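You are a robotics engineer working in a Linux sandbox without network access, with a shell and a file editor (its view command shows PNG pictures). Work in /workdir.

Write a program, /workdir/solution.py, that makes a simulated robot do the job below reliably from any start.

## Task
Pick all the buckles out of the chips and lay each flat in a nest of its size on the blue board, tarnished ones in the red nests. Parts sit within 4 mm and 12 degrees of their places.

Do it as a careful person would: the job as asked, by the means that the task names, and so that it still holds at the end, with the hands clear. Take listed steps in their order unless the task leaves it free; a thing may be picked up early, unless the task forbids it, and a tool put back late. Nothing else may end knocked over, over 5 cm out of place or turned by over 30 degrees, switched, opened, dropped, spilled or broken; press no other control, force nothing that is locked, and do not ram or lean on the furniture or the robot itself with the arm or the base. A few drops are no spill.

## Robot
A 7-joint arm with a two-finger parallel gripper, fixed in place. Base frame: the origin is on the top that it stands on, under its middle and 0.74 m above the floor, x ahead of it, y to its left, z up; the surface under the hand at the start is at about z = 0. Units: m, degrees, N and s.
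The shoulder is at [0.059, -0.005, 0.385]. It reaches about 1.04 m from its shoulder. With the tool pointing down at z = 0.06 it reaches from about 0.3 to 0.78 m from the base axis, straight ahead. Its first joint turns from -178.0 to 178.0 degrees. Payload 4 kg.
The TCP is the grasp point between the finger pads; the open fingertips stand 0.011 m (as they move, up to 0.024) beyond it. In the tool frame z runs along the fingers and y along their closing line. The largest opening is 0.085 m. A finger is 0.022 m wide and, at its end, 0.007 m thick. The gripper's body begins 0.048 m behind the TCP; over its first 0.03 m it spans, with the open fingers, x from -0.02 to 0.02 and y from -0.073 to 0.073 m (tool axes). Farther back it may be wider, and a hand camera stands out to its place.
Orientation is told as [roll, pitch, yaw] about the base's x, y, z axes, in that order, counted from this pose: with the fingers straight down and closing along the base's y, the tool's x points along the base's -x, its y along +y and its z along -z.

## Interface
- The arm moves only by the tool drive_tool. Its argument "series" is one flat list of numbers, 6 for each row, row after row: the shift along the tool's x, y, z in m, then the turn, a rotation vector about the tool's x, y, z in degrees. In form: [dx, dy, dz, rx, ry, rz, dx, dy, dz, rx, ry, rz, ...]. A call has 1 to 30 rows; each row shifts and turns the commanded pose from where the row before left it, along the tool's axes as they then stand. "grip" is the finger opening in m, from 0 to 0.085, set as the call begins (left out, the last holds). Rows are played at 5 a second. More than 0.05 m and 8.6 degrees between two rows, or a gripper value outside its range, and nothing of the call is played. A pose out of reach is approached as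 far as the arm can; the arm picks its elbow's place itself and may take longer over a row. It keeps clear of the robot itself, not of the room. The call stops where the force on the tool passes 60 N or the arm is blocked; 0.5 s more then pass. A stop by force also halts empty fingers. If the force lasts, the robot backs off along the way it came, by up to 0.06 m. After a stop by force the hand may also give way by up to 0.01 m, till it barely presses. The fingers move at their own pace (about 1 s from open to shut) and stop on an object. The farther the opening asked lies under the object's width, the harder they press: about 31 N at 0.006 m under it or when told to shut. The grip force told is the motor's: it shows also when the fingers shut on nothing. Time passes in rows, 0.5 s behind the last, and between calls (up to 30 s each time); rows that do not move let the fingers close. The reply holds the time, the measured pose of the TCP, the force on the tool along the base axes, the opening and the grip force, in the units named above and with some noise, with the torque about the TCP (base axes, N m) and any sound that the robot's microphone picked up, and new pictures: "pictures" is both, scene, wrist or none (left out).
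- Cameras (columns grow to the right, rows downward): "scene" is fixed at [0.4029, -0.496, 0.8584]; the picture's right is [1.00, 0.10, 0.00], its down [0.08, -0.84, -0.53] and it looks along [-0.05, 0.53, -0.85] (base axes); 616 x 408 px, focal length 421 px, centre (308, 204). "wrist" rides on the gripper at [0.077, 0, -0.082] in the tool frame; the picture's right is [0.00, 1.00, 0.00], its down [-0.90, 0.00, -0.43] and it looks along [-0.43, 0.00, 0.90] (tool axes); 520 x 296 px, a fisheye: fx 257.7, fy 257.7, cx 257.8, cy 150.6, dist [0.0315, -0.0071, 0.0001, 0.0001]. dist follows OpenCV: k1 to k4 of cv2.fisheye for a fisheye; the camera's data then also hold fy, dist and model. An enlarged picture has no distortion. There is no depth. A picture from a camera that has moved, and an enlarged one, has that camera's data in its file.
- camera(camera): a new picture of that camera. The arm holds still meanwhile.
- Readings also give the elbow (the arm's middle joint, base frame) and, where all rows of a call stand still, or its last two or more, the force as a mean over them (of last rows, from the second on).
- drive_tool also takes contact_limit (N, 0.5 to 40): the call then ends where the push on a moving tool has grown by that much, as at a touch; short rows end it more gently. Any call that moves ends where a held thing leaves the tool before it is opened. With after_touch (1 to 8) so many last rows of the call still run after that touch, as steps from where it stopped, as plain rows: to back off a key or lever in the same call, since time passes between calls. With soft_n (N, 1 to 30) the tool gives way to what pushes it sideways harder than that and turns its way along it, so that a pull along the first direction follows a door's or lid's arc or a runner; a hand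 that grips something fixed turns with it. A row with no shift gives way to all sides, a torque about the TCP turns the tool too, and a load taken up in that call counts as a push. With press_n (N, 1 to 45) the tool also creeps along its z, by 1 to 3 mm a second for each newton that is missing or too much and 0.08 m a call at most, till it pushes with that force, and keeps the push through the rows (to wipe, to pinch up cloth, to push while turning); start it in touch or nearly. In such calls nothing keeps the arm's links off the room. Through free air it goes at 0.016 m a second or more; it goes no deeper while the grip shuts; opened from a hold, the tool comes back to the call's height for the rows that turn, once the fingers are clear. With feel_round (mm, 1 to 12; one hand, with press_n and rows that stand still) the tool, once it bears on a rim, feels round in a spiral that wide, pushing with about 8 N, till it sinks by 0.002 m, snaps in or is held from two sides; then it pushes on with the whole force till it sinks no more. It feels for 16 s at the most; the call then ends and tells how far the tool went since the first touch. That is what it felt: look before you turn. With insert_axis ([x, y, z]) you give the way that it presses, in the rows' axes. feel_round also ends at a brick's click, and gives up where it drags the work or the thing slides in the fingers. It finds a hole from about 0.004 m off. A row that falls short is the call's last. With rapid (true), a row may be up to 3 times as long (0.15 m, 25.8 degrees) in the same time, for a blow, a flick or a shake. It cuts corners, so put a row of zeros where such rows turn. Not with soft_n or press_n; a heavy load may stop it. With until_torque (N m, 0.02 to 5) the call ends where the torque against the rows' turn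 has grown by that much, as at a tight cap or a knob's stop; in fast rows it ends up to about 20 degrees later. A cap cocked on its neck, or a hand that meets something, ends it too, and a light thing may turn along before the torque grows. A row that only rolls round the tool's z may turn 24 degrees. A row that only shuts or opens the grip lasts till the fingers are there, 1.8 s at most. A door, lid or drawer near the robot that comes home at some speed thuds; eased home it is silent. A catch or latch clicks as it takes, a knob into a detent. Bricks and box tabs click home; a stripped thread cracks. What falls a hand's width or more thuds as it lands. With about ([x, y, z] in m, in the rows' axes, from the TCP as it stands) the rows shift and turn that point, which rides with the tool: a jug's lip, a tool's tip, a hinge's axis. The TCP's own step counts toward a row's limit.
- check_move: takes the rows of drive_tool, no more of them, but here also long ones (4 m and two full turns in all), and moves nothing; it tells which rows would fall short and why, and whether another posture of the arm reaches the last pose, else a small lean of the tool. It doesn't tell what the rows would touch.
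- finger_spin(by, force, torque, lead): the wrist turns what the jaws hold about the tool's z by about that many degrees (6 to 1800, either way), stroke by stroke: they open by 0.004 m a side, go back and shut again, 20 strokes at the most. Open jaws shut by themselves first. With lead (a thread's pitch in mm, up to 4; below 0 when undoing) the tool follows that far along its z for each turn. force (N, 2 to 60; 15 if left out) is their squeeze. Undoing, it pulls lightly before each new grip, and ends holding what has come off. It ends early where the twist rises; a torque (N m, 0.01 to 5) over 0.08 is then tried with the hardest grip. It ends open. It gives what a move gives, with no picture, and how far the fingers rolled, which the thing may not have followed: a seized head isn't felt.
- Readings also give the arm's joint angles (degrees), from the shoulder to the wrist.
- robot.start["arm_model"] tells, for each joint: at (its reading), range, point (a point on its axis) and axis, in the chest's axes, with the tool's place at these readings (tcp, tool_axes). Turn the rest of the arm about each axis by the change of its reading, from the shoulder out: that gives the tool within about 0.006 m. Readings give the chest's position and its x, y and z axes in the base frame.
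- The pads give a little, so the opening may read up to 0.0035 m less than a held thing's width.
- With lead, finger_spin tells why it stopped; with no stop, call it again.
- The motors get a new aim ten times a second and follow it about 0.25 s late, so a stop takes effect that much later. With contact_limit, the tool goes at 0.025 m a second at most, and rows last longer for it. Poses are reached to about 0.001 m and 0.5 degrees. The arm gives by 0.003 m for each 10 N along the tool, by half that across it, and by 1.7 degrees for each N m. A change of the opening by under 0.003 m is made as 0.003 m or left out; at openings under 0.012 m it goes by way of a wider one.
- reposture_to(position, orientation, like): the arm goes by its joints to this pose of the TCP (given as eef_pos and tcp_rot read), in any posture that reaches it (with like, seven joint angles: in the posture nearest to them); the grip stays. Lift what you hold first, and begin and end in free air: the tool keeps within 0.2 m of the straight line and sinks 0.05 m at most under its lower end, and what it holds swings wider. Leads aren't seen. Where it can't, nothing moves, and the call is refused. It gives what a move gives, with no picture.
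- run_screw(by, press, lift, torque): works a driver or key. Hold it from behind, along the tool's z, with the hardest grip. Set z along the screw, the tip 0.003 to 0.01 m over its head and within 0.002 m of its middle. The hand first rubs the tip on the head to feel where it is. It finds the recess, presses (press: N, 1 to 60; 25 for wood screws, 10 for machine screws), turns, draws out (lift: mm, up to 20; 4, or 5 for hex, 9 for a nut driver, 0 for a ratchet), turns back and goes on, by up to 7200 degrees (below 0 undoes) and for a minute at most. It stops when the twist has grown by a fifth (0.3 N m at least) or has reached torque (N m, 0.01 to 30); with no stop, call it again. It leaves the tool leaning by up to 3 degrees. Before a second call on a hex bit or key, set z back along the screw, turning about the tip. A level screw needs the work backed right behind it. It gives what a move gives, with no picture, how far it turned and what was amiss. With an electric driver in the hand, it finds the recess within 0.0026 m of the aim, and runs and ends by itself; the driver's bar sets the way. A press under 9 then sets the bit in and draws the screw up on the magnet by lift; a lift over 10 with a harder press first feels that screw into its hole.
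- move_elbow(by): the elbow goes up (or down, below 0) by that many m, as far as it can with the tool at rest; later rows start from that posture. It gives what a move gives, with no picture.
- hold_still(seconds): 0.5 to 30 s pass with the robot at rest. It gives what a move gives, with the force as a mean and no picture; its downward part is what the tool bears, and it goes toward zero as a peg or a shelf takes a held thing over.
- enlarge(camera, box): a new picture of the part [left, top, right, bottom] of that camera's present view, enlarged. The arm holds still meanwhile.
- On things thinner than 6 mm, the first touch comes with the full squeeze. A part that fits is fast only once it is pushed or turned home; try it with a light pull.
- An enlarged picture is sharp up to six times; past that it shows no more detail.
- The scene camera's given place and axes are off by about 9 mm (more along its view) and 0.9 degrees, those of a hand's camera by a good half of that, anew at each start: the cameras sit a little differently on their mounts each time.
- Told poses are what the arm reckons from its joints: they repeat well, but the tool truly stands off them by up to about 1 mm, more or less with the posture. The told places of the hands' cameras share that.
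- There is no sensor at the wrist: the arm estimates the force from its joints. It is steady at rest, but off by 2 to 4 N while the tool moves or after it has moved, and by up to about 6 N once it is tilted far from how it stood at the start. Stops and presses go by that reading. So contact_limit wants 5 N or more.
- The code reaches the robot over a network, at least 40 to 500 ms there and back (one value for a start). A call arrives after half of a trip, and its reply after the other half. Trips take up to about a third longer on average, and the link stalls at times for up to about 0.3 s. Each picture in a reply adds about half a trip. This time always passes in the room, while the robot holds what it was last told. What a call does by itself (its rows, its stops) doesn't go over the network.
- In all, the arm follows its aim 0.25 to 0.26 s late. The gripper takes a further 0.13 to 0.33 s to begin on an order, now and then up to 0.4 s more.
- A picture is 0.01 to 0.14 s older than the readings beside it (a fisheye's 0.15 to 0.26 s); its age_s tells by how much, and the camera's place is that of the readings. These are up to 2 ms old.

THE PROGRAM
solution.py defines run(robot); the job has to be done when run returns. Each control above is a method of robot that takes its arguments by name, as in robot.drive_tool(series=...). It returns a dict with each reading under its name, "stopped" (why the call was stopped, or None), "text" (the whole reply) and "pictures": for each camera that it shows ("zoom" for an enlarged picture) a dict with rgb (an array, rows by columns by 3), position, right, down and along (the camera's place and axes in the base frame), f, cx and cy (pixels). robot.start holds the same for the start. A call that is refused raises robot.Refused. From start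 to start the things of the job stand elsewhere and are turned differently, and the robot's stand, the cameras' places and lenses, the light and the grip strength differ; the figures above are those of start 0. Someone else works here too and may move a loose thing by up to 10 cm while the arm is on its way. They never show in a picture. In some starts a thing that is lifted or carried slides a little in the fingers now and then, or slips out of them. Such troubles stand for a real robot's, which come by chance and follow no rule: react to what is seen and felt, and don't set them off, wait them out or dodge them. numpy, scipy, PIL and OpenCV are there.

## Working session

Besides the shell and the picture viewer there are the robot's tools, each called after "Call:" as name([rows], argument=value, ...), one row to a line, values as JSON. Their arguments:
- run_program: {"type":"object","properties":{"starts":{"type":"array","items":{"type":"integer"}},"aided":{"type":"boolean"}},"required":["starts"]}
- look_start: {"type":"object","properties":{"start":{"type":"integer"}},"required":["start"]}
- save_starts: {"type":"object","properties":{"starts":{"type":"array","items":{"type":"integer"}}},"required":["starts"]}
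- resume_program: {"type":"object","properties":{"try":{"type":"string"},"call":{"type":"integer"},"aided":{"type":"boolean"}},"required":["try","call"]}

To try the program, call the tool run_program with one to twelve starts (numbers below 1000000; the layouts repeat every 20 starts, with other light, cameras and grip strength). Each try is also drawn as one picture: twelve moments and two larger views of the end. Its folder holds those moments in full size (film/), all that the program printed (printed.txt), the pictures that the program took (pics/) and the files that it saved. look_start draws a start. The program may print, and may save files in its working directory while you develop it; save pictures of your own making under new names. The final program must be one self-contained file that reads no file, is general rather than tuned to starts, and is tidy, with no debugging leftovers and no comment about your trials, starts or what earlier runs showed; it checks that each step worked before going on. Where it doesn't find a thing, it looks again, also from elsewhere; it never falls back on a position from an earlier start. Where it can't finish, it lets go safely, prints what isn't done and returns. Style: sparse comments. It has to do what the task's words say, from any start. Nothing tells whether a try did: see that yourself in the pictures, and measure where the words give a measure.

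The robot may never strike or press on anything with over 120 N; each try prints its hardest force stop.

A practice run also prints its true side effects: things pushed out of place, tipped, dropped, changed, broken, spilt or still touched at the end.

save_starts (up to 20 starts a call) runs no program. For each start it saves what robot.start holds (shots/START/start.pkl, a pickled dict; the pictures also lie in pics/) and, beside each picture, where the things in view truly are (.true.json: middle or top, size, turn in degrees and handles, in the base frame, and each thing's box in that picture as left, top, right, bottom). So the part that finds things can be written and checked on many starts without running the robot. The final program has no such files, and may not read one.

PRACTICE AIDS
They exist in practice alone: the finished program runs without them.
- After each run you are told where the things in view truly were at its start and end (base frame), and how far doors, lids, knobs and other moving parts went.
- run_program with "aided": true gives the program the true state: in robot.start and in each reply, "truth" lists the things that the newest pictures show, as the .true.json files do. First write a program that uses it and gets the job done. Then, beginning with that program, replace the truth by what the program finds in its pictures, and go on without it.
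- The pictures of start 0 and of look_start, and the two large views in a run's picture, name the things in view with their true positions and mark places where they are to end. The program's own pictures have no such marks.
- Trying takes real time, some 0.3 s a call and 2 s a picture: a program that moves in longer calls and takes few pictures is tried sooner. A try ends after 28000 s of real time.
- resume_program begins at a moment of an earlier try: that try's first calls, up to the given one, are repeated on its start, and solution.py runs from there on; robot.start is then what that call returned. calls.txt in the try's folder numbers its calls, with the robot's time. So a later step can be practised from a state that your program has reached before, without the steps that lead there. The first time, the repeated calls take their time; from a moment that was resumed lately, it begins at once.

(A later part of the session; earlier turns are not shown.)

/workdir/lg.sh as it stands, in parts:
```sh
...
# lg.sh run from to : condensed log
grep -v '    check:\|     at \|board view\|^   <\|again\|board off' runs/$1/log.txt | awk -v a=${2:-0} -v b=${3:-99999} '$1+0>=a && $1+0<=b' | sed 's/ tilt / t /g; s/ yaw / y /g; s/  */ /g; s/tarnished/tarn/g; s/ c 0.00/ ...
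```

```bash
cd /workdir && cat src/g_grip.py
```

```text
# ---------------------------------------------------------------- grips

PLAY = 0.006
SQUEEZE = 0.007
SHORTFALLS = np.array([0, 5, 8, 11, 14, 23, 26, 29, 36, 40, 44]) * MM


class Grip:
    """Where the hand stands in a buckle's frame.

    The fingers close across the heading; their deepest point lies along it from the middle, and sink lower."""

    def __init__(self, size, heading, lean, along, sink):
        rim, R = SHAPES[size].rim, aimed(heading, lean)
        self.size, self.heading, self.lean, self.along, self.sink = size, heading, lean, along, sink
        across = rim @ R[:, 1]
        self.width = np.ptp(across) + 0.25 * MM
        tip = fingertip(self.width)
        deepest = about('z', heading) @ (along, 0, -sink) + R[:, 1] * (across.max() + across.min()) / 2
        self.tool = Pose(deepest - R @ (-PAD * np.clip(lean / 25, -1, 1), 0, tip), R)
        local = self.tool.local(rim)
        depth = np.minimum(PAD - abs(local[:, 0]), tip - local[:, 2])
        sides = [across > across.max() - 0.2 * MM, across < across.min() + 0.2 * MM]
        self.bite = min(depth[side].max() for side in sides)
        self.span = min((depth[side] > 0.2 * MM).sum() for side in sides) * 0.9 * SHAPES[size].scale

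    @property
    def weakness(self):
        return (max(0, 3.5 - self.bite / MM) + 0.25 * max(0, 8 - self.span / MM)
                + (abs(self.along) / SIZES[self.size][1] * 3) ** 2)

    def __repr__(self):  # DEV
        return f'<grip h {self.heading:.0f} lean {self.lean:.0f} along {self.along / MM:.1f} sink {self.sink / MM:.1f} bite {self.bite / MM:.1f} span {self.span / MM:.1f}>'  # DEV


def ways_out(room, tool, openings):
    """Poses through which the hand gets from just above the board into free air, the farthest first."""
    beyond = BASE_PLATE[1, :2] - tool.p[:2]
    for back in (UP, -tool.R[:, 2], unit(-tool.R[:, 2] * (1, 1, 0)), np.eye(3)[beyond.argmin()]):
        for reach in (0.04, 0.025):
            way = [tool.shifted(reach * back + 0.01 * UP), tool.shifted(reach * back), tool.shifted(reach / 3 * back)]
            if all(room.admits(pose, *openings) for pose in way):
                return way[:2]
    return None


class Placement:
    """How a hand that holds a buckle so brings it to a nest, or short of it where the base plate is in the way."""

    def __init__(self, room, nest, hold, width, short=0.0):
        self.nest, self.short, self.way = nest, short, None
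        self.seat = nest.seat @ Pose((0, short, 0))
        seated = room.board.pose @ self.seat @ hold.inverse()
        openings = (width, width + PLAY)
        tips = seated(np.vstack([Hand.at(opening).tips for opening in openings]))
        self.clear = max(WALL_TOP - tips[:, 2].min(), WALL_TOP - REST) + 1.2 * MM
        self.drop = max(room.rise(tips), (WALL_TOP - REST) * (short > 0), 0) + 0.4 * MM
        near, release = seated.shifted(self.clear * UP), seated.shifted(self.drop * UP)
        if room.admits(near, width) and room.admits(release, *openings):
            out = ways_out(room, near, openings)
            if out:
                self.way = [*out, near, release]
                tightest = min(room.body_gap(tool, width + PLAY) for tool in self.way)
                self.cost = (self.drop / 0.003 + (short > 0) * 5 + (short > 0.032) * 1 + short / 0.008
                             + max(0, 0.006 - tightest) / MM)


def best_placement_in(room, nest, hold, width):
    """The cheapest placement, or None. Only small buckles are laid short: they bridge the walls."""
    options = []
    for short in SHORTFALLS if nest.size == 'small' else [0]:
        placement = Placement(room, nest, hold, width, short)
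        options += [placement] * bool(placement.way)
        if options and (len(options) == 3 or options[0].cost < 7):
            break
    return min(options, key=lambda option: option.cost, default=None)


def diagonals(size):
    rim = SHAPES[size].upper[:, :2]
    spans = rim[:, None] - rim[None]
    longest = spans.reshape(-1, 2)[np.linalg.norm(spans, axis=2).argmax()]
    return [sign * bearing(longest) + side for sign in (1, -1) for side in (90, -90)]


def table_grips(size):
    """The grips that can be taken of a buckle on the table, the firmest first."""
    half, sink = SIZES[size][1] / 2, SIZES[size][2] / 2
    grips = [Grip(size, heading, lean, along * half, sink) for heading in (90, 270, 0, 180)
             for lean in (0, 35, 40, 44, 47, 50, 54, 58, 62) for along in np.arange(-0.375, 0.55, 0.125)]
    grips += [Grip(size, heading + off, lean, 0, sink) for heading in diagonals(size) for off in (-4, 0, 4)
              for lean in range(39, 64, 4)]
    return sorted((grip for grip in grips if grip.bite > 1.1 * MM), key=lambda grip: grip.weakness)


def nest_grips(room, nest):
    """The table grips with which a buckle gets to the nest, the best first, with their costs."""
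    if nest.grips is None:
        options = []
        for grip in table_grips(nest.size):
            if len(options) > 5 and grip.weakness > min(cost for cost, _ in options) + 1:
                break
            placement = best_placement_in(room, nest, grip.tool.inverse(), grip.width)
            if placement:
                options.append((grip.weakness + placement.cost + max(0, grip.lean - 50) / 10, grip))
        nest.grips = sorted(options, key=lambda option: option[0])[:12]
        note('grips for', nest.kind, (nest.place[:2] / MM).round(), [(round(c, 1), g) for c, g in nest.grips[:1]])  # DEV
    return nest.grips


def pick_grips(room, buckle, views, others):
    """The grips for a buckle wherever it lies, the best first, each with the tool's pose and the chips in its way."""
    frame, size, options = buckle.frame, buckle.size, []
    unseen = 0.25 * room.tray.holds(frame.p)
    for heading in (90, 270, 0, 180):
        down = -frame.R[2] @ about('z', heading)
        upright = np.degrees(np.arctan2(-down[0], -down[2]))
        for extra, along, sink in itertools.product((0, 15, 30, 45), np.arange(-0.75, 0.8, 0.125), (0, MM, 2.5 * MM)):
            grip = Grip(size, heading, upright + extra, along * SIZES[size][1] / 2, SIZES[size][2] / 2 + sink)
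            tool = frame @ grip.tool
            if grip.bite < 1.1 * MM or not within_reach(tool):
                continue
            hand = Hand.at(grip.width + PLAY)
            soles = tool(hand.soles)
            rise = room.rise(tool(hand.tips))
            if rise > 1.2 * MM:
                continue
            seen = colour_map(views, 'chip', np.c_[soles[:, :2], np.maximum(soles[:, 2], 0.012)][None])[0][0]
            chips = ((unseen + seen) * np.maximum(CHIP_TOP - soles[:, 2], 0)).mean() / MM
            crowded = sum(box_gap(other.pose.local(soles), np.outer((-0.5, 0.5), SIZES[other.size]) - [[0, 0, 0.01], [0, 0, 0]]).min() < MM
                          for other in others if apart(other.pose.p, frame.p) < 0.08)
            cost = (grip.weakness + 0.7 * chips + 4 * crowded + extra / 20 + 4 * abs(tool.R[2, 1])
                    + 1.5 * (heading % 180 == 0) + 0.3 * (heading == 270) + 0.3 * abs(along))
            options.append((cost, grip, tool.shifted(max(rise - 0.3 * MM, 0) * UP), chips))
    return [option[1:] for option in sorted(options, key=lambda option: option[0])]


def approach(tool):
    """The direction nearest to straight up that runs along the pads."""
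    return unit(UP - tool.R[:, 1] * tool.R[2, 1])


def flat_lean(hold):
    """The lean of the hand at which a buckle held so lies level."""
    return np.degrees(np.arctan2(hold.R[0, 2], -hold.R[2, 2]))


def shove_ways(room, start, end):
    """Poses that bring the shut fingertips' leading edge from the start to the end, as square to that line as can be."""
    start, end = start * (1, 1, 0), end * (1, 1, 0)
    direction, tips = unit(end - start), Hand.at(0).tips
    choices = itertools.product(range(-60, 61, 5), (40, 45, 50, 55, 58, 61, 63, 65, 66, 67))
    ways = []
    for skew, lean in choices:
        R = aimed(room.board.pose.yaw + 90 + skew, lean)
        points = tips @ R.T
        lowest = points[:, 2].min()
        low = points[points[:, 2] < lowest + 1.5 * MM]
        lead = low[low @ direction > (low @ direction).max() - 0.6 * MM].mean(0)
        first, last = (Pose(point - (lead[0], lead[1], lowest - WALL_TOP - 0.8 * MM), R) for point in (start, end))
        if room.admits(last, 0) and room.admits(first, 0):
            tightest = min(room.body_gap(pose, 0) for pose in (first, last))
            ways.append((abs(skew) + abs(lean - 50) / 3 + 4 * max(0, 6 - tightest / MM), len(ways), first, last))
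    for _, _, first, last in sorted(ways):
        out = ways_out(room, first, (0,))
        if out:
            yield [*out, first, last]
```

```bash
cd /workdir && sed -n 1,270p src/h_job.py
```

```text
# ---------------------------------------------------------------- the job

KINDS = ('large', 'medium', 'small', 'tarnished')
STATIONS = [(x, y) for y in (-0.23, -0.27) for x in (0.40, 0.47, 0.33, 0.54)]
MOST_TRIES, MOST_STEPS = 14, 200
HIGHEST_DROP = 0.011


class Job:
    def __init__(self, robot):
        self.room = Room()
        self.arm = Arm(robot, self.room)
        self.loose = []
        self.littered, self.steps = False, 0

    def open_nests(self, kind=None):
        return [nest for nest in self.room.board.nests if not nest.buckle and kind in (None, nest.kind)]

    def free_nests(self, kind):
        """The open nests that no loose buckle lies on."""
        board = self.room.board
        return [nest for nest in self.open_nests(kind) if not any(
            (np.abs(board.pose.local(b.pose(b.shape.rim))[:, :2] - nest.place[:2]) < nest.half - MM).all(1).any()
            for b in self.loose)]

    def on_table(self, buckle):
        return self.room.ground(buckle.pose.p[None])[0] == 0

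    # -------- finding things

    def find_kit(self):
        arm, room = self.arm, self.room
        scene = View(arm.robot.start['pictures']['scene'])
        room.tray = Tray.find([scene])
        arm.insist(arm.move(arm.pose.at_height(max(0.34, arm.pose.p[2]))))
        places = [room.tray.pose((0, -0.02, 0.32))] if room.tray else []
        views = []
        for place in places + [about('z', angle) @ (0.45, 0, 0.34) for angle in (0, 30, -30, -60)]:
            for heading in (240, 180, 130):
                if arm.travel(Pose(place, aimed(bearing(place - SHOULDER) + heading)), grip=WIDE_OPEN):
                    views.append(arm.wide_view())
            room.tray, room.board = Tray.find(views), Board.find(views + [scene])
            if room.tray and room.board:
                room.sheet = Sheet(room.board)
                arm.gains = room.tray.gains(views)
                if self.calibrate():
                    room.tray.align(views, (0.005, 0.002))
                    return
            room.board = None
        raise Setback('the tray and the board were not found')

    def calibrate(self):
        arm, board = self.arm, self.room.board
        views = [arm.look_at(board.pose((*place, SEAT)), 0.24, 0.105, board.pose.yaw + heading, slant)
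                 for heading, place, slant in ((180, (0.06, 0.0), 15), (270, (0.0, 0.05), 0),
                                               (90, (-0.03, 0.05), 0), (0, (0.07, 0.05), 15))]
        if not board.calibrate(views, arm.mount):
            return False
        self.room.sheet = Sheet(board)
        views = []
        for x in (0.0, 0.25):
            arm.face(board.pose((x, 0.17, 0.03)), 0.42, board.pose.yaw + 90, 30)
            views.append(arm.wide_view())
        self.room.sheet.align(views)
        note('sheet', board.pose.local(self.room.sheet.foot.p).round(3), round(wrap(self.room.sheet.foot.yaw - board.pose.yaw), 1))  # DEV
        return True

    def scan(self, centre, heading=None, slant=0.0, least=0.25):
        """Looks round the centre and adds the buckles there to the loose ones; tells whether any was new."""
        room, centre = self.room, np.array([*centre[:2], 0.0])
        centre[2] = 0.017 if room.ground(centre[None])[0] else 0.003
        try:
            view = self.arm.look_at(centre, 0.34, 0.1, heading, slant)
        except Setback:
            return False
        sizes = {nest.size for nest in self.open_nests()} if room.tray.holds(centre, 0.05) else SIZES
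        known = self.loose + [nest.buckle for nest in room.board.nests if nest.buckle]
        found = [buckle for buckle in search(view, centre, 0.085, sorted(sizes), places=14)
                 if buckle.score > (least if room.tray.holds(buckle.pose.p) else 0.45)
                 and not any(other.size == buckle.size and apart(other.pose.p, buckle.pose.p) < 0.008 for other in known)]
        for buckle in found:
            buckle.clean = self.steps == 0
        self.loose = distinct(self.loose + found)
        return any(buckle in self.loose for buckle in found)

    def scan_round(self, point):
        """Looks for a buckle that has left this place."""
        for shift in ((0, 0), (1, 1), (1, -1), (-1, 1), (-1, -1)):
            if self.scan(point[:2] + 0.075 * np.array(shift)):
                return

    def survey_tray(self, turn_by=0, slant=0.0, least=0.25):
        tray = self.room.tray.pose
        for x, y in ((-1, 1), (0, 1), (1, 1), (1, -1), (0, -1), (-1, -1)):
            self.scan(tray((0.112 * x, 0.064 * y, 0)), tray.yaw - 90 + turn_by, slant, least)
        note('survey', len(self.loose), *[f'\n   {b}' for b in self.loose])  # DEV

    def survey_table(self):
        """Looks over the board and the table round it and the tray."""
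        room = self.room
        places = [room.board.pose((x, y, 0)) for x in np.arange(-0.24, 0.7, 0.16) for y in (0.08, -0.08, -0.24)]
        for place in sorted(places, key=lambda place: apart(place, room.board.pose((0.15, -0.05, 0)))):
            if len(self.loose) < len(self.open_nests()) and not room.tray.holds(place, 0.04) and np.hypot(*place[:2]) > 0.15:
                self.scan(place)

    def rake(self, offset):
        """Draws the shut fingers through the chips, which brings buried buckles up."""
        arm, tray = self.arm, self.room.tray.pose
        for y in np.arange(-0.09, 0.1, 0.045) + offset:
            first, last = (Pose(tray((x, y, fingertip(0) + 0.008)), aimed(tray.yaw - 90)) for x in (-0.13, 0.13))
            if arm.travel(first.shifted(0.03 * UP), [first, last], grip=0):
                arm.move(first, 0.004, contact_limit=10)
                arm.move(last, 0.005, contact_limit=15)
                arm.insist(arm.move(arm.pose.shifted(0.035 * UP)))

    def look_for_buckles(self, round_number):
        if round_number >= 3:
            self.rake(0.011 * (-1) ** round_number)
        self.survey_tray(-70 * (round_number % 3), 15 * (round_number % 3), 0.2 if round_number else 0.25)
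        if round_number in (1, 3):
            self.survey_table()

    def inspect(self, expected):
        """The buckle as close looks find it, with the pictures."""
        arm, size, views = self.arm, expected.size, []
        candidates = [expected]
        looks = [(0, 0), (50, 20), (-100, 20)]
        for turn_by, slant in looks[expected.tries // 3 % 2:][:2]:
            heading = lean_and_heading(arm.pose.R)[1] + turn_by
            views.append(arm.look_at(expected.pose.p, 0.15, 0.75 * SIZES[size][1] + 0.012, heading, slant))
            candidates = [buckle.refit(views) for buckle in candidates]
            if max(buckle.score for buckle in candidates) < 0.75:
                found = search(views[-1], expected.pose.p, 0.018, [size], [size], places=3, choices=3)
                candidates += [expected.at(buckle.pose).refit(views) for buckle in found]
            buckle = max(candidates, key=lambda candidate: candidate.score)
            note('  seen', buckle, truth(self, buckle.pose.p))  # DEV
            if buckle.score > 0.6:
                break
        return buckle, views

    def examine(self, buckle, views):
        """A buckle on the table, with a slanted look for the side that is up and for chips at it."""
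        radius = 0.75 * SIZES[buckle.size][1] + 0.02
        views.append(self.arm.look_at(buckle.pose.p, 0.15, radius, buckle.pose.yaw + 90 + 180 * (
            abs(wrap(buckle.pose.yaw + 90 - lean_and_heading(self.arm.pose.R)[1])) > 90), 35))
        up, down = (buckle.at(pose).refit(views) for pose in (buckle.frame, buckle.frame @ FLIPPED))
        buckle = down if down.score > up.score + 0.02 else up
        chips = stray_chips(views[-1], buckle.pose.p, radius + 0.01, [buckle])
        self.littered |= bool(chips)
        buckle.clean = (buckle.frame.tilt < 6 and
                        all(apart(chip.p, buckle.pose.p) > 0.65 * SIZES[buckle.size][1] + 0.015 for chip in chips))
        note('  examined', buckle, 'up', round(up.score, 2), 'down', round(down.score, 2), 'chips', len(chips), 'clean', buckle.clean)  # DEV
        if buckle.clean:
            level = Pose((*buckle.pose.p[:2], SIZES[buckle.size][2] / 2), about('z', buckle.frame.yaw))
            buckle.pose = level if buckle.face_up else level @ FLIPPED
        return buckle

    # -------- moving one buckle

    def handle(self, expected):
        """Brings a buckle one step on; wherever it ends up it is among the loose ones until it is seen seated."""
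        room, board = self.room, self.room.board
        expected.tries += 1
        buckle, views = self.inspect(expected)
        self.loose.remove(expected)
        if buckle.score < (0.2 if room.tray.holds(buckle.pose.p) else 0.35):
            if expected.score > 0.35:
                self.scan_round(expected.pose.p)
            return
        self.loose.append(buckle)
        for nest in self.open_nests(buckle.kind):
            if apart(board.pose(nest.place), buckle.pose.p) > 0.048:
                continue
            lying = (board.seen_in(views[-1], buckle.pose.p) @ nest.seat).inverse() @ buckle.pose
            note('  by nest', (nest.place[:2] / MM).round(), (lying.p / MM).round(1), round(lying.yaw, 1), round(lying.tilt, 1), truth(self, buckle.pose.p, nest))  # DEV
            if np.hypot(*lying.p[:2]) < 4 * MM and abs(lying.p[2]) < 2.5 * MM and lying.tilt < 6 and abs(lying.yaw) < 8:
                nest.buckle = buckle
                self.loose.remove(buckle)
                return
            if self.shove(buckle, nest, lying):
                return
        if self.on_table(buckle):
            self.loose[-1] = buckle = self.examine(buckle, views)
        if not self.open_nests(buckle.kind):
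            buckle.tries += 4
            return
        nest = self.pick(buckle, views)
        if not (self.arm.held.clean and buckle.face_up and self.place(nest)):
            self.set_down()

    def target(self, kind):
        """The free nest of that kind that is easiest to reach and has been tried least."""
        nests = [nest for nest in self.free_nests(kind) if nest_grips(self.room, nest)]
        return min(nests, key=lambda nest: (nest.tries // 3, nest.grips[0][0]), default=None)

    def grip_options(self, buckle, views):
        """Grips with their tool poses and the nest that they are meant for, the best first."""
        if self.on_table(buckle) and buckle.clean:
            nest = self.target(buckle.kind)
            if not buckle.face_up:
                grips = [Grip(buckle.size, heading, 62, 0, SIZES[buckle.size][2] / 2) for heading in (90, 270)]
                yield from ((None, grip, buckle.frame @ grip.tool) for grip in grips)
            elif nest:
                grips = [grip for cost, grip in nest.grips if cost < nest.grips[0][0] + 2]
                skip = nest.tries // 2 % len(grips)
                yield from ((nest, grip, buckle.pose @ grip.tool) for grip in grips[skip:] + grips[:skip])
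        others = [other for other in self.loose if other is not buckle]
        options = pick_grips(self.room, buckle, views, others)
        for grip, tool, _ in options[4 * (buckle.misses % 4):][:90:3]:
            yield None, grip, tool

    def pick(self, buckle, views):
        """Lifts the buckle; returns the nest that the grip was chosen for, if any."""
        arm, room = self.arm, self.room
        for nest, grip, tool in self.grip_options(buckle, views):
            hover = tool.shifted(0.035 * approach(tool))
            if (room.admits(tool, grip.width, grip.width + PLAY) and room.admits(hover, grip.width + PLAY)
                    and arm.travel(hover, [tool], grip.width + 0.03)):
                break
        else:
            raise Setback('no grip in reach')
        note('  grip', grip, 'for', nest and (nest.place[:2] / MM).round())  # DEV
        view = arm.close_view(buckle.pose.p, 0.75 * SIZES[buckle.size][1] + 0.008)
        again = buckle.refit([view], shift=0.002, depth=0.0005, tilt=0.03)
        note('  again', again)  # DEV
        if again.score < 0.35 * buckle.score:
            raise Setback('the buckle has moved')
        shift = (again.pose.p - buckle.pose.p) * (1, 1, 0)
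        tool, lying = tool.shifted(shift), buckle.pose.shifted(shift)
        above = tool.shifted(0.012 * approach(tool))
        arm.way_back = [hover]
        arm.insist(arm.move(above, 0.012, rest=1, grip=grip.width + PLAY))
        arm.settle(above)
        arm.move(tool, 0.003, rest=2, contact_limit=16)
        arm.grip(grip.width - SQUEEZE)
        note('  closed', round(arm.opening / MM, 1), 'of', round(grip.width / MM, 1), 'high', round((arm.pose.p - tool.p) @ approach(tool) / MM, 1))  # DEV
        if abs(arm.opening - grip.width) > 1.6 * MM:
            arm.grip(max(grip.width, arm.opening) + PLAY)
            buckle.misses += 1
            raise Setback('the fingers missed')
        hold = arm.pose.inverse() @ lying
        self.loose.remove(buckle)
        arm.held, arm.held_width = buckle.at(Pose(hold.p * (1, 0, 1), hold.R)), arm.opening
        in_tray = room.tray.holds(lying.p)
        if in_tray and (buckle.misses or buckle.covered > 0.03
                        or tool(Hand.at(grip.width).soles)[:, 2].min() < CHIP_TOP - 0.5 * MM):
            arm.held.clean = False
        arm.back_out()
        if in_tray and not arm.held.clean:
            self.shed()
        self.check_hold(0.15)
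        return nest

    def shed(self):
        """Tips the held buckle over the tray, so that chips on it fall back."""
        arm, room = self.arm, self.room
        start, centre = arm.pose, arm.pose(arm.held.pose.p)
        inside = room.tray.pose(room.tray.pose.local(centre).clip((-0.12, -0.08, 0.05), (0.12, 0.08, 0.05)))
        for slope, turn_by in itertools.product((55, -40), (0, 45, -45, 90, -90, 135, -135, 180)):
            R = aimed(lean_and_heading(start.R)[1] + turn_by, np.clip(wrap(2 * flat_lean(arm.held.pose)) / 2 + slope, -40, 60))
            tipped = Pose(inside - R @ arm.held.pose.p, R)
            if (abs(R[2] @ arm.held.pose.R[:, 2]) < 0.8 and room.admits(tipped, arm.opening)
                    and 10 < winding(tipped) < 350 and arm.travel(tipped)):
                arm.insist(arm.follow([tipped.shifted(s * 0.006 * R[:, 0]) for s in (1, -1, 1, -1, 0)], rest=2))
                return

    def check_hold(self, doubt):
        """Measures where the buckle sits in the fingers; a change has to gain more score than doubt."""
        arm = self.arm
        expected = arm.held.at(arm.pose @ arm.held.pose)
```

```bash
cd /workdir && sed -n 270,530p src/h_job.py
```

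```text
        expected = arm.held.at(arm.pose @ arm.held.pose)
        view = arm.close_view(expected.pose.p + 0.012 * arm.pose.R[:, 2], 0.75 * SIZES[expected.size][1] + 0.016)
        seen = expected.refit([view], depth=0.001)
        if seen.score < 0.7:
            seen = max(seen, find_held(view, expected), key=lambda buckle: buckle.score)
        change = expected.pose.inverse() @ seen.pose  # DEV
        note('  held', seen, 'was', round(expected.judge([view]).score, 2), 'change', (change.p / MM).round(1), np.degrees(turn_vector(change.R)).round(1), truth(self, seen.pose.p))  # DEV
        if seen.score < 0.2:
            raise Setback('no buckle shows in the fingers')
        if seen.score > max(0.3, expected.judge([view]).score + doubt):
            arm.held.pose = arm.pose.inverse() @ seen.pose
        return view

    def place(self, planned):
        """Lays the held buckle in a nest, or short of it, if the grip allows it."""
        arm, room = self.arm, self.room
        if planned:
            options = [best_placement_in(room, planned, arm.held.pose, arm.opening)]
        else:
            options = [Placement(room, nest, arm.held.pose, arm.opening) for nest in self.free_nests(arm.held.kind)]
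            options = sorted((p for p in options if p.way and p.drop < HIGHEST_DROP), key=lambda p: p.cost)
        placement = next((p for p in options if p and arm.travel(p.way[0], p.way[1:])), None)
        if placement is None:
            return False
        nest, (free, far, near, _) = placement.nest, placement.way
        nest.tries += 1
        note('  place', nest.kind, (nest.place[:2] / MM).round(), 'drop', round(placement.drop / MM, 1), 'short', placement.short)  # DEV
        rim = arm.held.pose(arm.held.shape.rim[::4])
        look = next((pose for pose in between(near, far, 0.005, 6) + [free]
                     if not hidden(pose(CAMERA.p), pose(rim), [BASE_PLATE]).any()), free)
        arm.way_back = [far, free]
        arm.insist(arm.move_through([far, look], rest=2))
        view = self.check_hold(0)
        board = room.board.seen_in(view, room.board.pose(nest.place))
        note('  board off', ((room.board.pose.local(board(nest.place)) - nest.place) / MM).round(1))  # DEV
        placement = best_placement_in(room, nest, arm.held.pose, arm.opening)
        if placement is None or placement.drop > HIGHEST_DROP:
            arm.back_out()
            return False
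        note('  final drop', round(placement.drop / MM, 1), 'short', placement.short, 'gap', round(min(room.body_gap(t, arm.opening + PLAY) for t in placement.way) / MM, 1))  # DEV
        correction = np.clip(board(nest.place) - room.board.pose(nest.place), -MM, MM)
        free, far, near, release = (pose.shifted(correction) for pose in placement.way)
        on_the_way = min(between(near, far, 0.005, 6), key=lambda pose: np.linalg.norm(pose.p - arm.pose.p))
        arm.way_back = [on_the_way, far, free]
        arm.insist(arm.move_through([on_the_way, near], 0.004, rest=1, contact_limit=10))
        arm.way_back = [near, far, free]
        arm.settle(near, 0.004, 0.3 * MM, contact_limit=8)
        if placement.drop < placement.clear - 0.3 * MM:
            arm.move(release, 0.002, rest=2, contact_limit=8)
        note('  release off', ((arm.pose.p - release.p) / MM).round(1))  # DEV
        self.release(room.board.pose @ placement.seat)
        return True

    def release(self, pose):
        arm = self.arm
        self.loose.append(arm.held.at(pose))
        arm.held = None
        arm.grip(arm.opening + PLAY)
        arm.back_out()

    def set_down(self):
        """Lays the held buckle on the table, face up if it can be, and turned for the grip that it needs next."""
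        arm, room, held = self.arm, self.room, self.arm.held
        nest = self.target(held.kind)
        next_grip = nest.grips[0][1] if nest else Grip(held.size, 90, 0, 0, SIZES[held.size][2] / 2)
        for side in (Pose(), FLIPPED):
            hold = held.pose @ side
            excess = np.clip(flat_lean(hold), -48, 62) - flat_lean(hold)
            if abs(excess) < 78:
                break
            next_grip = Grip(held.size, 90, 62, 0, SIZES[held.size][2] / 2)
        tipped = Pose(hold.p, about('y', -excess) @ hold.R)
        options = []
        for (x, y), yaw in itertools.product(STATIONS, range(0, 360, 15)):
            lying = Pose(room.board.pose((x, y, SIZES[held.size][2] / 2)), about('z', yaw))
            tool, regrip = lying @ tipped.inverse(), lying @ next_grip.tool
            if (all(apart(other.pose.p, lying.p) > 0.07 for other in self.loose) and within_reach(tool)
                    and room.admits(regrip, next_grip.width + 0.03)):
                span = np.linalg.norm(wrist_of(regrip) - SHOULDER)
                cost = (abs(winding(tool) - arm.wound) / 150 + abs(winding(regrip) - winding(tool)) / 150
                        + abs(span - 0.45) / 0.1 + 5 * (not 25 < winding(regrip) < 345)
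                        + 5 * (apart(arm.tip, lying.p) < 0.06))
                options.append((cost, len(options), lying, tool))
        hand = Hand.at(arm.opening + PLAY)
        for _, _, lying, tool in sorted(options)[:60:3]:
            points = np.vstack([tool(hand.soles), tool(held.pose(held.shape.rim)), tool(hand.body) - 0.005 * UP])
            tool = tool.shifted((room.rise(points) + 0.5 * MM) * UP)
            hover = tool.shifted(0.035 * UP)
            if room.admits(tool, arm.opening + PLAY) and arm.travel(hover, [tool]):
                note('  set down', 'excess', round(excess), 'flat lean', round(flat_lean(hold)))  # DEV
                arm.way_back = [hover]
                arm.insist(arm.move(tool.shifted(0.006 * UP), 0.012))
                arm.move(tool, 0.002, rest=2, contact_limit=8)
                self.release(lying @ side)
                return
        raise Setback('no place to lay it down')

    def shove(self, buckle, nest, lying):
        """Pushes a buckle that lies short of its nest toward it with the shut fingers."""
        arm, room = self.arm, self.room
        if not (lying.p[1] > 1.5 * MM and abs(lying.p[0]) < 0.008 and abs(lying.yaw) < 30 and lying.tilt < 40
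                and lying.p[2] > 1.5 * MM):
            return False
        seat, half = room.board.pose @ nest.seat, SIZES[nest.size][1] / 2
        steer = np.clip(half * np.radians(lying.yaw) + lying.p[0], -0.005, 0.005)
        contact, tail = lying((steer, half, 0)), lying(buckle.shape.rim)[:, 1].max()
        for spare in (0.5 * MM, 1.5 * MM, 2.5 * MM):
            last = max(half + spare, tail - 0.016)
            start, end = seat((contact[0], tail + 0.005, 0)), seat((steer, last, 0))
            for free, far, first, final in itertools.islice(shove_ways(room, start, end), 6):
                if arm.travel(free, [far, first, final], grip=0):
                    note('  shove', round(tail / MM, 1), 'to', round(last / MM, 1), 'lean', np.degrees(np.linalg.norm(lean_and_heading(free.R)[0])).round(), 'skew', round(wrap(lean_and_heading(free.R)[1] - seat.yaw - 90)), 'gap', round(room.body_gap(final, 0) / MM, 1))  # DEV
                    buckle.pose = seat @ Pose((0, last - half, 0))
                    arm.way_back = [far, free]
                    arm.insist(arm.move_through([far, first], rest=1))
                    arm.way_back = [first, far, free]
                    arm.settle(first)
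                    arm.move(final, 0.002, rest=2, contact_limit=8)
                    arm.back_out()
                    return True
        return False

    # -------- keeping order

    def put_back(self):
        """Lets go of whatever the fingers hold low over a free part of the tray."""
        arm, tray = self.arm, self.room.tray.pose
        spots = [tray((x, y, CHIP_TOP)) for x in np.linspace(-0.11, 0.11, 5) for y in (-0.07, 0, 0.07)]
        spots.sort(key=lambda spot: (any(apart(spot, b.pose.p) < 0.06 for b in self.loose), apart(spot, arm.tip)))
        below = arm.held.pose(arm.held.shape.rim)[:, 2].max() if arm.held else 0
        for spot, turn_by in itertools.product(spots[:4], (0, 90, -90)):
            height = max(below, fingertip(arm.opening)) + 0.01
            if arm.travel(Pose(spot + height * UP, aimed(lean_and_heading(arm.pose.R)[1] + turn_by))):
                break
        held, arm.held = arm.held, None
        if held:
            held.clean = False
            self.loose.append(held.at((arm.pose @ held.pose).at_height(CHIP_TOP)))
        arm.grip(arm.opening + 0.02)
        arm.move(arm.pose.shifted(0.03 * UP))

    def return_chip(self, chip):
        arm, room = self.arm, self.room
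        near = stray_chips(arm.look_at(chip.p, 0.16, 0.045), chip.p, 0.035, self.loose)
        for chip, turn_by in itertools.product(sorted(near, key=lambda c: apart(c.p, chip.p))[:1], (0, 180, 90, 270)):
            tool = Pose(chip.at_height(fingertip(0.01) + 0.7 * MM).p, aimed(chip.yaw + turn_by))
            hover = tool.shifted(0.04 * UP)
            if room.rise(tool(Hand.at(0.03).tips)) < 0 and room.admits(tool, 0.03) and arm.travel(hover, [tool], 0.03):
                arm.way_back = [hover]
                arm.move(tool, 0.005, rest=2, contact_limit=10)
                arm.grip(0.003)
                note('  chip', (chip.p / MM).round(), 'width', round(arm.opening / MM, 1))  # DEV
                arm.back_out()
                if arm.opening > 0.004:
                    self.put_back()
                return

    def tidy(self):
        """Puts chips that came along with a buckle back in the tray; tells whether none is left."""
        self.littered = False
        for x in (0.33, 0.52):
            centre = self.room.board.pose((x, -0.25, 0))
            for _ in range(10):
                chips = stray_chips(self.arm.look_at(centre, 0.32, 0.15), centre, 0.14, self.loose)
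                note('TIDY', [(c.p / MM).round() for c in chips])  # DEV
                if not chips:
                    break
                for chip in chips:
                    self.attempt(self.return_chip, chip)
            else:
                return False
        return True

    def recover(self):
        """Gets the hand empty and into free air."""
        arm = self.arm
        place, lost = arm.tip, arm.lost
        if lost:
            arm.held = None
        arm.way_back, way = [], arm.way_back
        if way:
            arm.move_through(way, 0.006, contact_limit=15)
        if arm.held:
            self.put_back()
        elif lost:
            self.scan_round(place)

    def attempt(self, step, *arguments):
        try:
            return step(*arguments)
        except Setback as setback:
            note('SETBACK', str(setback)[:100])  # DEV
        for _ in range(3):
            try:
                return self.recover()
            except Setback as setback:
                note('SETBACK again', str(setback)[:100])  # DEV

    def work(self):
        while self.open_nests():
            buckles = [buckle for buckle in self.loose if buckle.tries < MOST_TRIES]
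            if not buckles or self.steps > MOST_STEPS:
                return
            self.steps += 1
            buckle = min(buckles, key=lambda b: (b.tries // 6, self.room.tray.holds(b.pose.p), b.misses,
                                                 KINDS.index(b.kind), -b.score))
            if self.littered and not self.on_table(buckle):
                self.attempt(self.tidy)
            note('HANDLE', buckle, 'open', len(self.open_nests()))  # DEV
            self.attempt(self.handle, buckle)

    def recheck(self):
        """Looks at every seated buckle once more."""
        self.loose = [buckle for buckle in self.loose if not self.room.tray.holds(buckle.pose.p)]
        for nest in self.room.board.nests:
            buckle, nest.buckle = nest.buckle, None
            buckle.tries = 0
            self.loose.append(buckle)
            self.attempt(self.handle, buckle)
        self.work()

    def retire(self):
        arm = self.arm
        if arm.held:
            arm.held = None
            arm.grip(arm.opening + PLAY)
        heading = lean_and_heading(arm.pose.R)[1]
        if not any(arm.travel(Pose(self.room.tray.pose((0, -0.05, 0.25)), aimed(heading + turn_by)), grip=WIDE_OPEN)
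                   for turn_by in (0, 90, -90)):
            arm.move(arm.pose.shifted(0.05 * UP), contact_limit=10)

    def run(self):
        try:
            self.find_kit()
        except Setback as setback:
            print(f'Nothing was done: {setback}.')
            return
        for round_number in range(6):
            self.attempt(self.look_for_buckles, round_number)
            self.work()
            if not self.open_nests():
                self.recheck()
            if not self.open_nests():
                break
        tidy = self.attempt(self.tidy)
        self.attempt(self.retire)
        if self.open_nests():
            print('Not done: no buckle is seated in these nests:', ', '.join(nest.kind for nest in self.open_nests()))
        if not tidy:
            print('Not done: chips may still lie on the table.')


def run(robot):
    Job(robot).run()
```

```bash
cd /workdir && ls runs | tail -20; wc -l runs/014_*/log.txt; grep -c HANDLE runs/014_*/log.txt; tail -3 runs/014_start36/calls.txt | cut -c1-150; tail -1 runs/014_start36/log.txt | cut -c1-100; grep SETBACK runs/014_start36/log.txt | cut -c1-120 | head -40
```

```text
006_start9
007_start9
008_start9
009_start24
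009_start26
009_start28
009_start30
009_start33
009_start35
009_start37
009_start38
010_start24
011_start24
011_start28
012_start24
013_start24
014_start20
014_start23
014_start29
014_start36
   7824 runs/014_start20/log.txt
   1747 runs/014_start23/log.txt
   8846 runs/014_start29/log.txt
   1472 runs/014_start36/log.txt
  19889 total
runs/014_start20/log.txt:201
runs/014_start23/log.txt:121
runs/014_start29/log.txt:201
runs/014_start36/log.txt:67
1457 1997.9 s enlarge
1458 1998.1 s check_move
1459 2000.1 s drive_tool
2366     at [0.453  0.22   0.2499] [-0.1, 0.2, 129.9] h 101 q [ 33  29   6 100  -3  52 -76] F [1.1, 
1040 SETBACK the fingers missed
1055 SETBACK the buckle has moved
1083 SETBACK the fingers missed
1316 SETBACK stopped in row 15: the held thing left the tool; the commanded pose is now the measured one
1572 SETBACK the fingers missed
```

```bash
cd /workdir && grep -n 'HANDLE\|  place \|set down\|shove\|grips for' runs/014_start36/log.txt | sed 's/ tilt / t /g; s/ yaw / y /g; s/  */ /g; s/tarnished/tarn/g; s/ c 0.00//g; s/ b -\?0.0[0-2]//g' | cut -d: -f2- | cut -c1-110 | head -130
```

```text
 78 HANDLE <large [589.3 301.6 20. ] y 93.5 t 3.8 s 0.80> open 16
 111 place large [-108. 86.] drop 0.4 short 0.0
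 128 HANDLE <large [-23.4 352.2 21. ] y -0.1 t 0.0 s 0.75> open 16
 131 HANDLE <large [588.2 237.6 18.1] y 79.5 t 1.2 s 0.77> open 15
 177 place large [-36. 86.] drop 6.1 short 0.0
 191 HANDLE <large [ 48.8 352. 21. ] y -0.1 t 0.0 s 0.70> open 15
 195 HANDLE <large [417.2 239.6 19.3] y 78.8 t 3.5 s 0.77> open 14
 227 place large [36. 86.] drop 6.1 short 0.0
 242 HANDLE <large [121. 351.9 21. ] y -0.1 t 0.0 s 0.79> open 14
 245 HANDLE <large [501.7 175.8 19.1] y 77.8 t 2.7 s 0.76> open 13
 274 place large [108. 86.] drop 0.4 short 0.0
 288 HANDLE <large [193.2 351.7 21. ] y -0.1 t 0.0 s 0.75> open 13
 291 HANDLE <medium [587.5 181.6 20.2] y -52.4 t 4.0 s 0.86> open 12
 318 place medium [-36. 16.] drop 6.5 short 0.0
 335 HANDLE <medium [ 48.6 281.7 20.5] y -0.1 t 0.0 s 0.81> open 12
 338 HANDLE <medium [328.5 172.9 21.7] y -114.2 t 4.8 s 0.80> open 11
 366 place medium [36. 16.] drop 7.3 short 0.0
 384 HANDLE <medium [120.8 281.5 20.5] y -0.1 t 0.0 s 0.82 b -0.03> open 11
 387 HANDLE <medium [414.4 296.9 19.9] y -23.0 t 1.2 s 0.79> open 10
 412 place medium [108. 16.] drop 7.5 short 0.0
 427 HANDLE <medium [193. 281.4 20.5] y -0.1 t 0.0 s 0.75 b -0.03> open 10
 430 HANDLE <medium [408.3 170.3 20.7] y -178.0 t 5.7 s 0.78> open 9
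 463 grips for medium [-108. 16.] [(0.9, <grip h 90 lean 35 along 0.0 sink 2.5 bite 3.1 span 6.3>)]
 468 set down excess 0 flat lean -2
 475 HANDLE <medium [554.1 -5.6 2.5] y 150.0 t 0.0 s 0.79> open 9
 508 place medium [-108. 16.] drop 0.4 short 0
 525 HANDLE <medium [-23.6 281.8 20.5] y -0.1 t 0.0 s 0.77> open 9
 529 HANDLE <small [327.2 358.5 14.9] y -54.1 t 4.5 s 0.86> open 8
 576 grips for small [-108. -94.] [(14.0, <grip h 90 lean 62 along 4.1 sink 2.0 bite 2.5 span 5.0>)]
 579 grips for small [-36. -94.] [(15.9, <grip h 90 lean 44 along 4.1 sink 2.0 bite 2.4 span 4.5>)]
 582 grips for small [-108. -42.] [(1.9, <grip h 90 lean 50 along -2.1 sink 2.0 bite 2.5 span 5.0>)]
 584 grips for small [-36. -42.] [(2.0, <grip h 90 lean 40 along 2.1 sink 2.0 bite 2.4 span 5.0>)]
 586 grips for small [ 36. -42.] [(2.0, <grip h 90 lean 40 along 2.1 sink 2.0 bite 2.4 span 5.0>)]
 588 grips for small [108. -42.] [(1.9, <grip h 90 lean 35 along 0.0 sink 2.0 bite 2.5 span 5.0>)]
 613 set down excess 0 flat lean 1
 619 HANDLE <small [414.1 -5.3 2. ] y -165.0 t 0.0 s 0.83> open 8
 645 place small [108. -42.] drop 0.4 short 0.0
 660 HANDLE <small [192.9 223.2 20. ] y -0.1 t 0.0 s 0.84> open 8
 672 HANDLE <small [571.1 365.2 16.2] y -51.7 t 1.2 s 0.80> open 7
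 724 set down excess 0 flat lean 0
 732 HANDLE <small [414.2 34.7 2. ] y 180.0 t 0.0 s 0.83> open 7
 769 place small [-108. -42.] drop 0.4 short 0.0
 786 HANDLE <small [-23.7 223.7 20. ] y -0.1 t 0.0 s 0.80> open 7
 800 HANDLE <small [492.3 236.2 16.6] y 157.0 t 1.4 s 0.76> open 6
 839 set down excess 0 flat lean -2
 846 HANDLE <small [554.1 -5.6 2. ] y 150.0 t 0.0 s 0.85> open 6
 883 place small [-36. -42.] drop 0.4 short 0.0
 901 HANDLE <small [ 48.5 223.5 20. ] y -0.1 t 0.0 s 0.77> open 6
 913 HANDLE <small [409.2 362.1 15.5] y -125.3 t 0.9 s 0.68> open 5
 950 set down excess 0 flat lean 0
 956 HANDLE <small [414.2 34.7 2. ] y -165.0 t 0.0 s 0.88> open 5
 987 place small [ 36. -42.] drop 0.4 short 0.0
1002 HANDLE <small [120.7 223.4 20. ] y -0.1 t 0.0 s 0.80> open 5
1006 HANDLE <small [308. 301.8 13.2] y 93.1 t 27.5 s 0.49 c 0.22 b -0.03> open 4
1042 HANDLE <small [516.6 294.8 16.7] y 120.0 t 52.1 s 0.34 c 0.29 b -0.03> open 4
1055 HANDLE <small [516.7 293.5 10.1] y 123.0 t 26.6 s 0.31 c 0.35 b -0.03> open 4
1085 HANDLE <tarn [498.3 359.6 16.8] y 22.1 t 2.8 s 0.46 b 0.10> open 4
1120 grips for tarn [ 36. -94.] [(6.2, <grip h 0 lean 50 along -2.1 sink 2.0 bite 1.1 span 1.7>)]
1121 grips for tarn [108. -94.] [(1.9, <grip h 90 lean 35 along 0.0 sink 2.0 bite 2.5 span 5.0>)]
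1136 set down excess 0 flat lean 1
1142 HANDLE <tarn [414.1 -5.3 2. ] y -15.0 t 0.0 s 0.68 b 0.11> open 4
1167 place tarn [108. -94.] drop 1.0 short 0.0
1180 HANDLE <tarn [192.8 171.3 20. ] y -0.1 t 0.0 s 0.64 b 0.11> open 4
1184 HANDLE <tarn [315.1 233.9 18.8] y -99.4 t 4.7 s 0.39 c 0.08 b 0.09> open 3
1218 set down excess 0 flat lean 42
1223 HANDLE <tarn [484.2 34.6 2. ] y -105.0 t 0.0 s 0.65 c 0.04 b 0.11> open 3
1253 place tarn [ 36. -94.] drop 6.4 short 0.0
1264 HANDLE <tarn [120.6 171.4 20. ] y -0.1 t 0.0 s 0.70 b 0.11> open 3
1274 HANDLE <small [307.6 302.1 15.2] y 89.3 t 32.2 s 0.70 c 0.06> open 2
1322 HANDLE <small [556.8 66.3 -3.6] y -132.9 t 12.2 s 0.91> open 2
1354 set down excess 0 flat lean 0
1360 HANDLE <small [414.1 -5.3 2. ] y -15.0 t 180.0 s 0.89> open 2
1387 set down excess 70 flat lean -118
1392 HANDLE <small [624.1 -5.7 2. ] y 45.0 t 0.0 s 0.80> open 2
1426 set down excess 0 flat lean 62
1433 HANDLE <small [554.1 -5.6 2. ] y 45.0 t 0.0 s 0.87> open 2
1465 set down excess 0 flat lean 62
1472 HANDLE <small [624.1 -5.7 2. ] y 45.0 t 0.0 s 0.80> open 2
1505 set down excess 0 flat lean 62
1511 HANDLE <small [554.1 -5.6 2. ] y 45.0 t 0.0 s 0.79> open 2
1541 set down excess 0 flat lean 62
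1547 HANDLE <small [528.1 272.7 4.7] y 134.6 t 0.4 s 0.24 c 0.40> open 2
1574 HANDLE <small [527.9 273.2 5.9] y 133.1 t 1.9 s 0.21 c 0.30> open 2
1606 set down excess 0 flat lean 15
1610 HANDLE <small [554.2 34.4 2. ] y 150.0 t 0.0 s 0.37 c 0.27 b -0.03> open 2
1629 set down excess 0 flat lean 62
1633 HANDLE <small [484.1 -5.4 2. ] y 150.0 t 0.0 s 0.83> open 2
1652 set down excess 0 flat lean 62
1656 HANDLE <small [624.1 -5.7 2. ] y 45.0 t 0.0 s 0.64> open 2
1679 set down excess 0 flat lean 62
1683 HANDLE <small [554.1 -5.6 2. ] y 45.0 t 0.0 s 0.83> open 2
1704 set down excess 0 flat lean 62
1708 HANDLE <small [624.1 -5.7 2. ] y 45.0 t 0.0 s 0.82> open 2
1732 set down excess 0 flat lean 62
1737 HANDLE <small [554.1 -5.6 2. ] y 45.0 t 0.0 s 0.80> open 2
1759 set down excess 0 flat lean 62
1762 HANDLE <small [624.1 -5.7 2. ] y 45.0 t 0.0 s 0.81> open 2
1785 set down excess 0 flat lean 62
1789 HANDLE <small [554.1 -5.6 2. ] y 45.0 t 0.0 s 0.81> open 2
1807 set down excess -1 flat lean 63
1811 HANDLE <small [414.1 -5.3 2. ] y 165.0 t 0.0 s 0.75> open 2
1833 set down excess 0 flat lean 62
1837 HANDLE <small [484.1 -5.4 2. ] y 150.0 t 0.0 s 0.79> open 2
1856 set down excess 0 flat lean 62
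1860 HANDLE <small [414.1 -5.3 2. ] y 165.0 t 0.0 s 0.76> open 2
1878 set down excess 0 flat lean 62
1882 HANDLE <small [484.1 -5.4 2. ] y 150.0 t 0.0 s 0.84> open 2
1901 set down excess -1 flat lean 63
1905 HANDLE <small [414.1 -5.3 2. ] y 165.0 t 0.0 s 0.84> open 2
1925 set down excess 0 flat lean 62
1929 HANDLE <small [484.1 -5.4 2. ] y 150.0 t 0.0 s 0.85> open 2
1947 set down excess -1 flat lean 63
1950 HANDLE <small [624.1 -5.7 2. ] y 45.0 t 0.0 s 0.82> open 2
1975 set down excess 0 flat lean 62
1979 HANDLE <small [554.1 -5.6 2. ] y 45.0 t 0.0 s 0.83> open 2
2002 set down excess 0 flat lean 62
2006 HANDLE <small [414.1 -5.3 2. ] y 165.0 t 0.0 s 0.78> open 2
2030 set down excess 0 flat lean 62
2035 HANDLE <small [484.1 -5.4 2. ] y 150.0 t 0.0 s 0.80> open 2
2054 set down excess 0 flat lean 62
2188 HANDLE <small [605.5 139.2 17.4] y -12.3 t 35.5 s 0.24> open 2
2197 HANDLE <small [578.8 141.5 15.9] y 14.2 t 40.0 s 0.21 c 0.15> open 2
```

```bash
cd /workdir && awk '$1+0>=1392 && $1+0<=1433' runs/014_start36/log.txt | cut -c1-230 | head -50
```

```text
1392     at [0.607  0.0118 0.068 ] [-0.2, -48.0, -45.0] h 290 q [ 58  75  51 110  59  -1  34] F [1.5, 0.5, 1.8] w 0.034 0.0 
1392 HANDLE <small [624.1  -5.7   2. ] yaw 45.0 tilt 0.0 s 0.80 c 0.00 b -0.02> open 2
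1396     at [ 0.6558 -0.0117  0.068 ] [0.2, -4.3, -10.4] h 350 q [-23  68 -44  77  55  53 134] F [-1.2, -0.6, 3.1] w 0.0853 0.1 
1397   seen <small [615.4   3.6   1.9] yaw 43.3 tilt 1.3 s 0.91 c 0.00 b -0.02> | true smal [615.   4.   2.] yaw 44.0 tilt 0
1400     at [ 0.6248 -0.006   0.0737] [0.3, -19.7, -46.9] h 305 q [ -4  56 -19  96  64  35  72] F [1.9, -0.2, 0.7] w 0.0853 0.2 
1401   examined <small [615.4   3.6   1.4] yaw 43.6 tilt 0.3 s 0.87 c 0.00 b -0.02> up 0.87 down 0.66 chips 0 clean True
1406     at [0.6011 0.0182 0.055 ] [0.3, 62.0, 134.1] h 102 q [  70   92   58  107   10    5 -116] F [2.3, -1.6, 3.3] w 0.0583 0.1 
1406   grip <grip h 90 lean 62 along 4.1 sink 2.0 bite 2.5 span 5.0> for [-108.  -94.]
1407   again <small [614.6   2.9   1.9] yaw 43.5 tilt 0.6 s 0.81 c 0.00 b -0.02>
1408     at [0.6004 0.0169 0.0327] [0.5, 62.0, 134.3] h 103 q [  70   95   57  105    9    5 -117] F [1.2, 0.0, 3.8] w 0.0343 0.0 
1409     at [0.6009 0.018  0.0338] [-0.6, 61.9, 132.8] h 102 q [  70   95   57  105    9    6 -117] F [1.3, 0.1, 3.6] w 0.0343 0.0 
1410     at [0.601  0.0176 0.0326] [-0.5, 61.9, 132.9] h 102 q [  70   95   57  105    9    6 -117] F [1.2, 0.5, 3.6] w 0.0343 0.1 
1411     at [0.6003 0.0171 0.0336] [0.5, 62.0, 134.3] h 103 q [  70   95   57  105    9    5 -116] F [0.1, -0.6, 2.9] w 0.0343 0.0 
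1413     at [0.6009 0.0174 0.0211] [0.5, 62.0, 134.3] h 103 q [  70   97   56  104    8    6 -117] F [0.4, -1.2, 4.3] w 0.0343 0.1 
1415     at [0.6008 0.0175 0.0212] [0.5, 62.0, 134.3] h 103 q [  70   97   56  104    8    6 -117] F [0.5, -0.8, 4.4] w 0.0281 37.7 
1415   closed 28.1 of 28.0 high 0.2
1416     at [0.601  0.0179 0.056 ] [-0.7, 62.0, 132.8] h 102 q [  70   92   58  107    9    5 -115] F [2.1, -2.3, 1.3] w 0.0281 37.8 
1417   held <small [614.6   3.7  35.7] yaw 43.5 tilt 0.5 s 0.75 c 0.00 b -0.02> was 0.13 change [ 0.   0.4 -1.1] [-0.1  0.1  0.3] | true smal [615.   4.  37.] yaw 44.0 tilt 1
1426     at [0.5404 0.009  0.0572] [0.4, 61.9, 135.4] h 100 q [  77   94   56  118    6   -2 -116] F [2.7, -1.7, 2.3] w 0.0281 37.7 
1426   set down excess 0 flat lean 62
1428     at [0.5403 0.0088 0.0285] [0.3, 61.9, 135.4] h 100 q [  77   98   55  116    4   -2 -117] F [1.3, -1.2, 3.5] w 0.0281 37.7 
1430     at [0.5403 0.0084 0.0232] [0.3, 61.9, 134.8] h 99 q [  77   98   54  115    3   -1 -117] F [3.0, -1.2, 2.8] w 0.0281 37.8 
1431     at [0.5403 0.0084 0.0232] [0.2, 61.9, 134.8] h 100 q [  77   98   54  115    3   -1 -117] F [2.9, -1.2, 2.9] w 0.034 0.0 
1433     at [0.5402 0.008  0.0568] [0.3, 61.8, 134.8] h 100 q [  77   94   56  118    5   -2 -115] F [3.1, -0.6, 1.8] w 0.034 0.1 
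1433 HANDLE <small [554.1  -5.6   2. ] yaw 45.0 tilt 0.0 s 0.87 c 0.00 b -0.02> open 2
```

```bash
cd /workdir && cat t14.py t20.py data.py | head -90
```

```text
from data import *
import time
LAY={'A':(0.1775,0.1987,-45),'B':(0.248,0.1985,-45),'C':(0.141,0.304,-45),'D':(0.086,0.266,0),'E':(0.178,0.269,-45),'F':(0.315,0.115,-90)}
def room_of(l,left=-0.05):
    x,y,a=LAY[l]; r=Room(); r.board=Board(Pose((x,y,0),about('z',a))); r.tray=Tray(r.board.pose@Pose((0.372,0.004,0))); r.sheet=Sheet(r.board); r.sheet.half=0.212; r.sheet.foot=r.board.pose@Pose((left+0.212,0.165,0)); return r
if __name__=='__main__':
  for l in LAY:
    r=room_of(l)
    for i,n in enumerate(r.board.nests):
        seat=r.board.pose@n.seat
        ok=[h for h in (90,270) if Placement(r,seat,n.size,(g:=Grip(n.size,h,0,0,0.003)).tool.inverse(),g.width).way]
        if not ok:
            t=time.time(); gs=nest_grips(r,n)
            print(l,i,n.kind,(seat.p[:2]/MM).round(),len(gs),[(g,round(Placement(r,seat,n.size,g.tool.inverse(),g.width).drop/MM,1)) for g in gs[:2]],round(time.time()-t,1))
        elif len(ok)==1: print(l,i,'only',ok)
from t14 import *
import time
for l,idx,left in (('A',(0,1,2,4,5,8,12),-0.15),('A',(0,1),-0.03),('C',(2,),-0.05),('E',(1,2),-0.05),('D',(0,1,2,4,5,6,8,12),-0.05),('D',(0,1),-0.15)):
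    r=room_of(l,left)
    for i in idx:
        n=r.board.nests[i]; t=time.time(); print(l,i,left,end=' '); gs=nest_grips(r,n)
        if gs:
            g=gs[0][1]; p=best_placement_in(r,n,g.tool.inverse(),g.width); sh=p.short
            out=['     short',round(sh/MM),'drop',round(p.drop/MM,1),'gap',round(min(r.body_gap(t,g.width+PLAY) for t in p.way)/MM,1),round(time.time()-t,1),'s']
            if sh>0:
                seat=r.board.pose@n.seat
                for y0,y1 in ((sh+0.0215,max(sh+0.0005,0.0168)),(0.035,0.0168),(0.035,0.019)):
                    a,b=(seat((0,y,0))*(1,1,0)+(WALL_TOP+0.0005)*UP for y in (y0,y1))
                    w=next(shove_way(r,a,b),None)
                    out+=['| shove',w and (int(np.degrees(np.linalg.norm(lean_and_heading(w[0].R)[0])).round()),round(wrap(lean_and_heading(w[0].R)[1]-seat.yaw-90)))]
            print(*out)
from core import *
import pickle,glob
def save(f,im): cv2.imwrite(f,np.clip(np.ascontiguousarray(im[:,:,::-1]) if im.ndim==3 else im,0,255).astype(np.uint8))
def load(run):
    d=pickle.load(open(glob.glob(f'runs/{run:03d}_*' if isinstance(run,int) else f'runs/{run}')[0]+'/data.pkl','rb'))
    d['V']={}
    for tag,pic,p,R,w,tr in d['views']:
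        v=View(pic,Pose(p,R),w,d['mount']); v.truth=tr; d['V'].setdefault(tag,[]).append(v)
    return d
def grid(ims,n,size=None):
    ims=[cv2.resize(i,size,interpolation=cv2.INTER_AREA) if size else i for i in ims]
    ims=ims+[ims[0]*0]*(-len(ims)%n)
    return np.vstack([np.hstack(ims[i:i+n]) for i in range(0,len(ims),n)])
RUNS=['008_start9']+[f'009_start{s}' for s in (24,26,28,30,33,35,37,38)]
def loadcal(r):
    d=load(r); c=pickle.load(open('cal.pkl','rb'))[r]; d['mount'][:]=c[0]; d['board']=c[1:]
    seen={}
    for v in d['views']:
        for k in v[5] or []: seen[tuple(np.round(k['centre'][:2], 2))] = k
    d['T']=[]
    for k in seen.values():
        if all(apart(k['centre'],j['centre'])>0.005 for j in d['T']): d['T'].append(k)
    return d
def size_of(k): return 'small' if k['name'][0] in 'st' else k['name'].split()[0]
def dots(v,P,z=1,col=(255,255,0),im=None):
    if im is None: im=cv2.resize(v.rgb,None,fx=z,fy=z,interpolation=cv2.INTER_CUBIC)
    for a,c in (v.project(P)+.5)*z-.5: cv2.circle(im,(int(a*16),int(c*16)),16,col,-1,cv2.LINE_AA,4)
    return im
def centre_truth(d,v):
    return min(d['T'],key=lambda k:np.linalg.norm(v.project(np.array(k['centre']))-260))
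```

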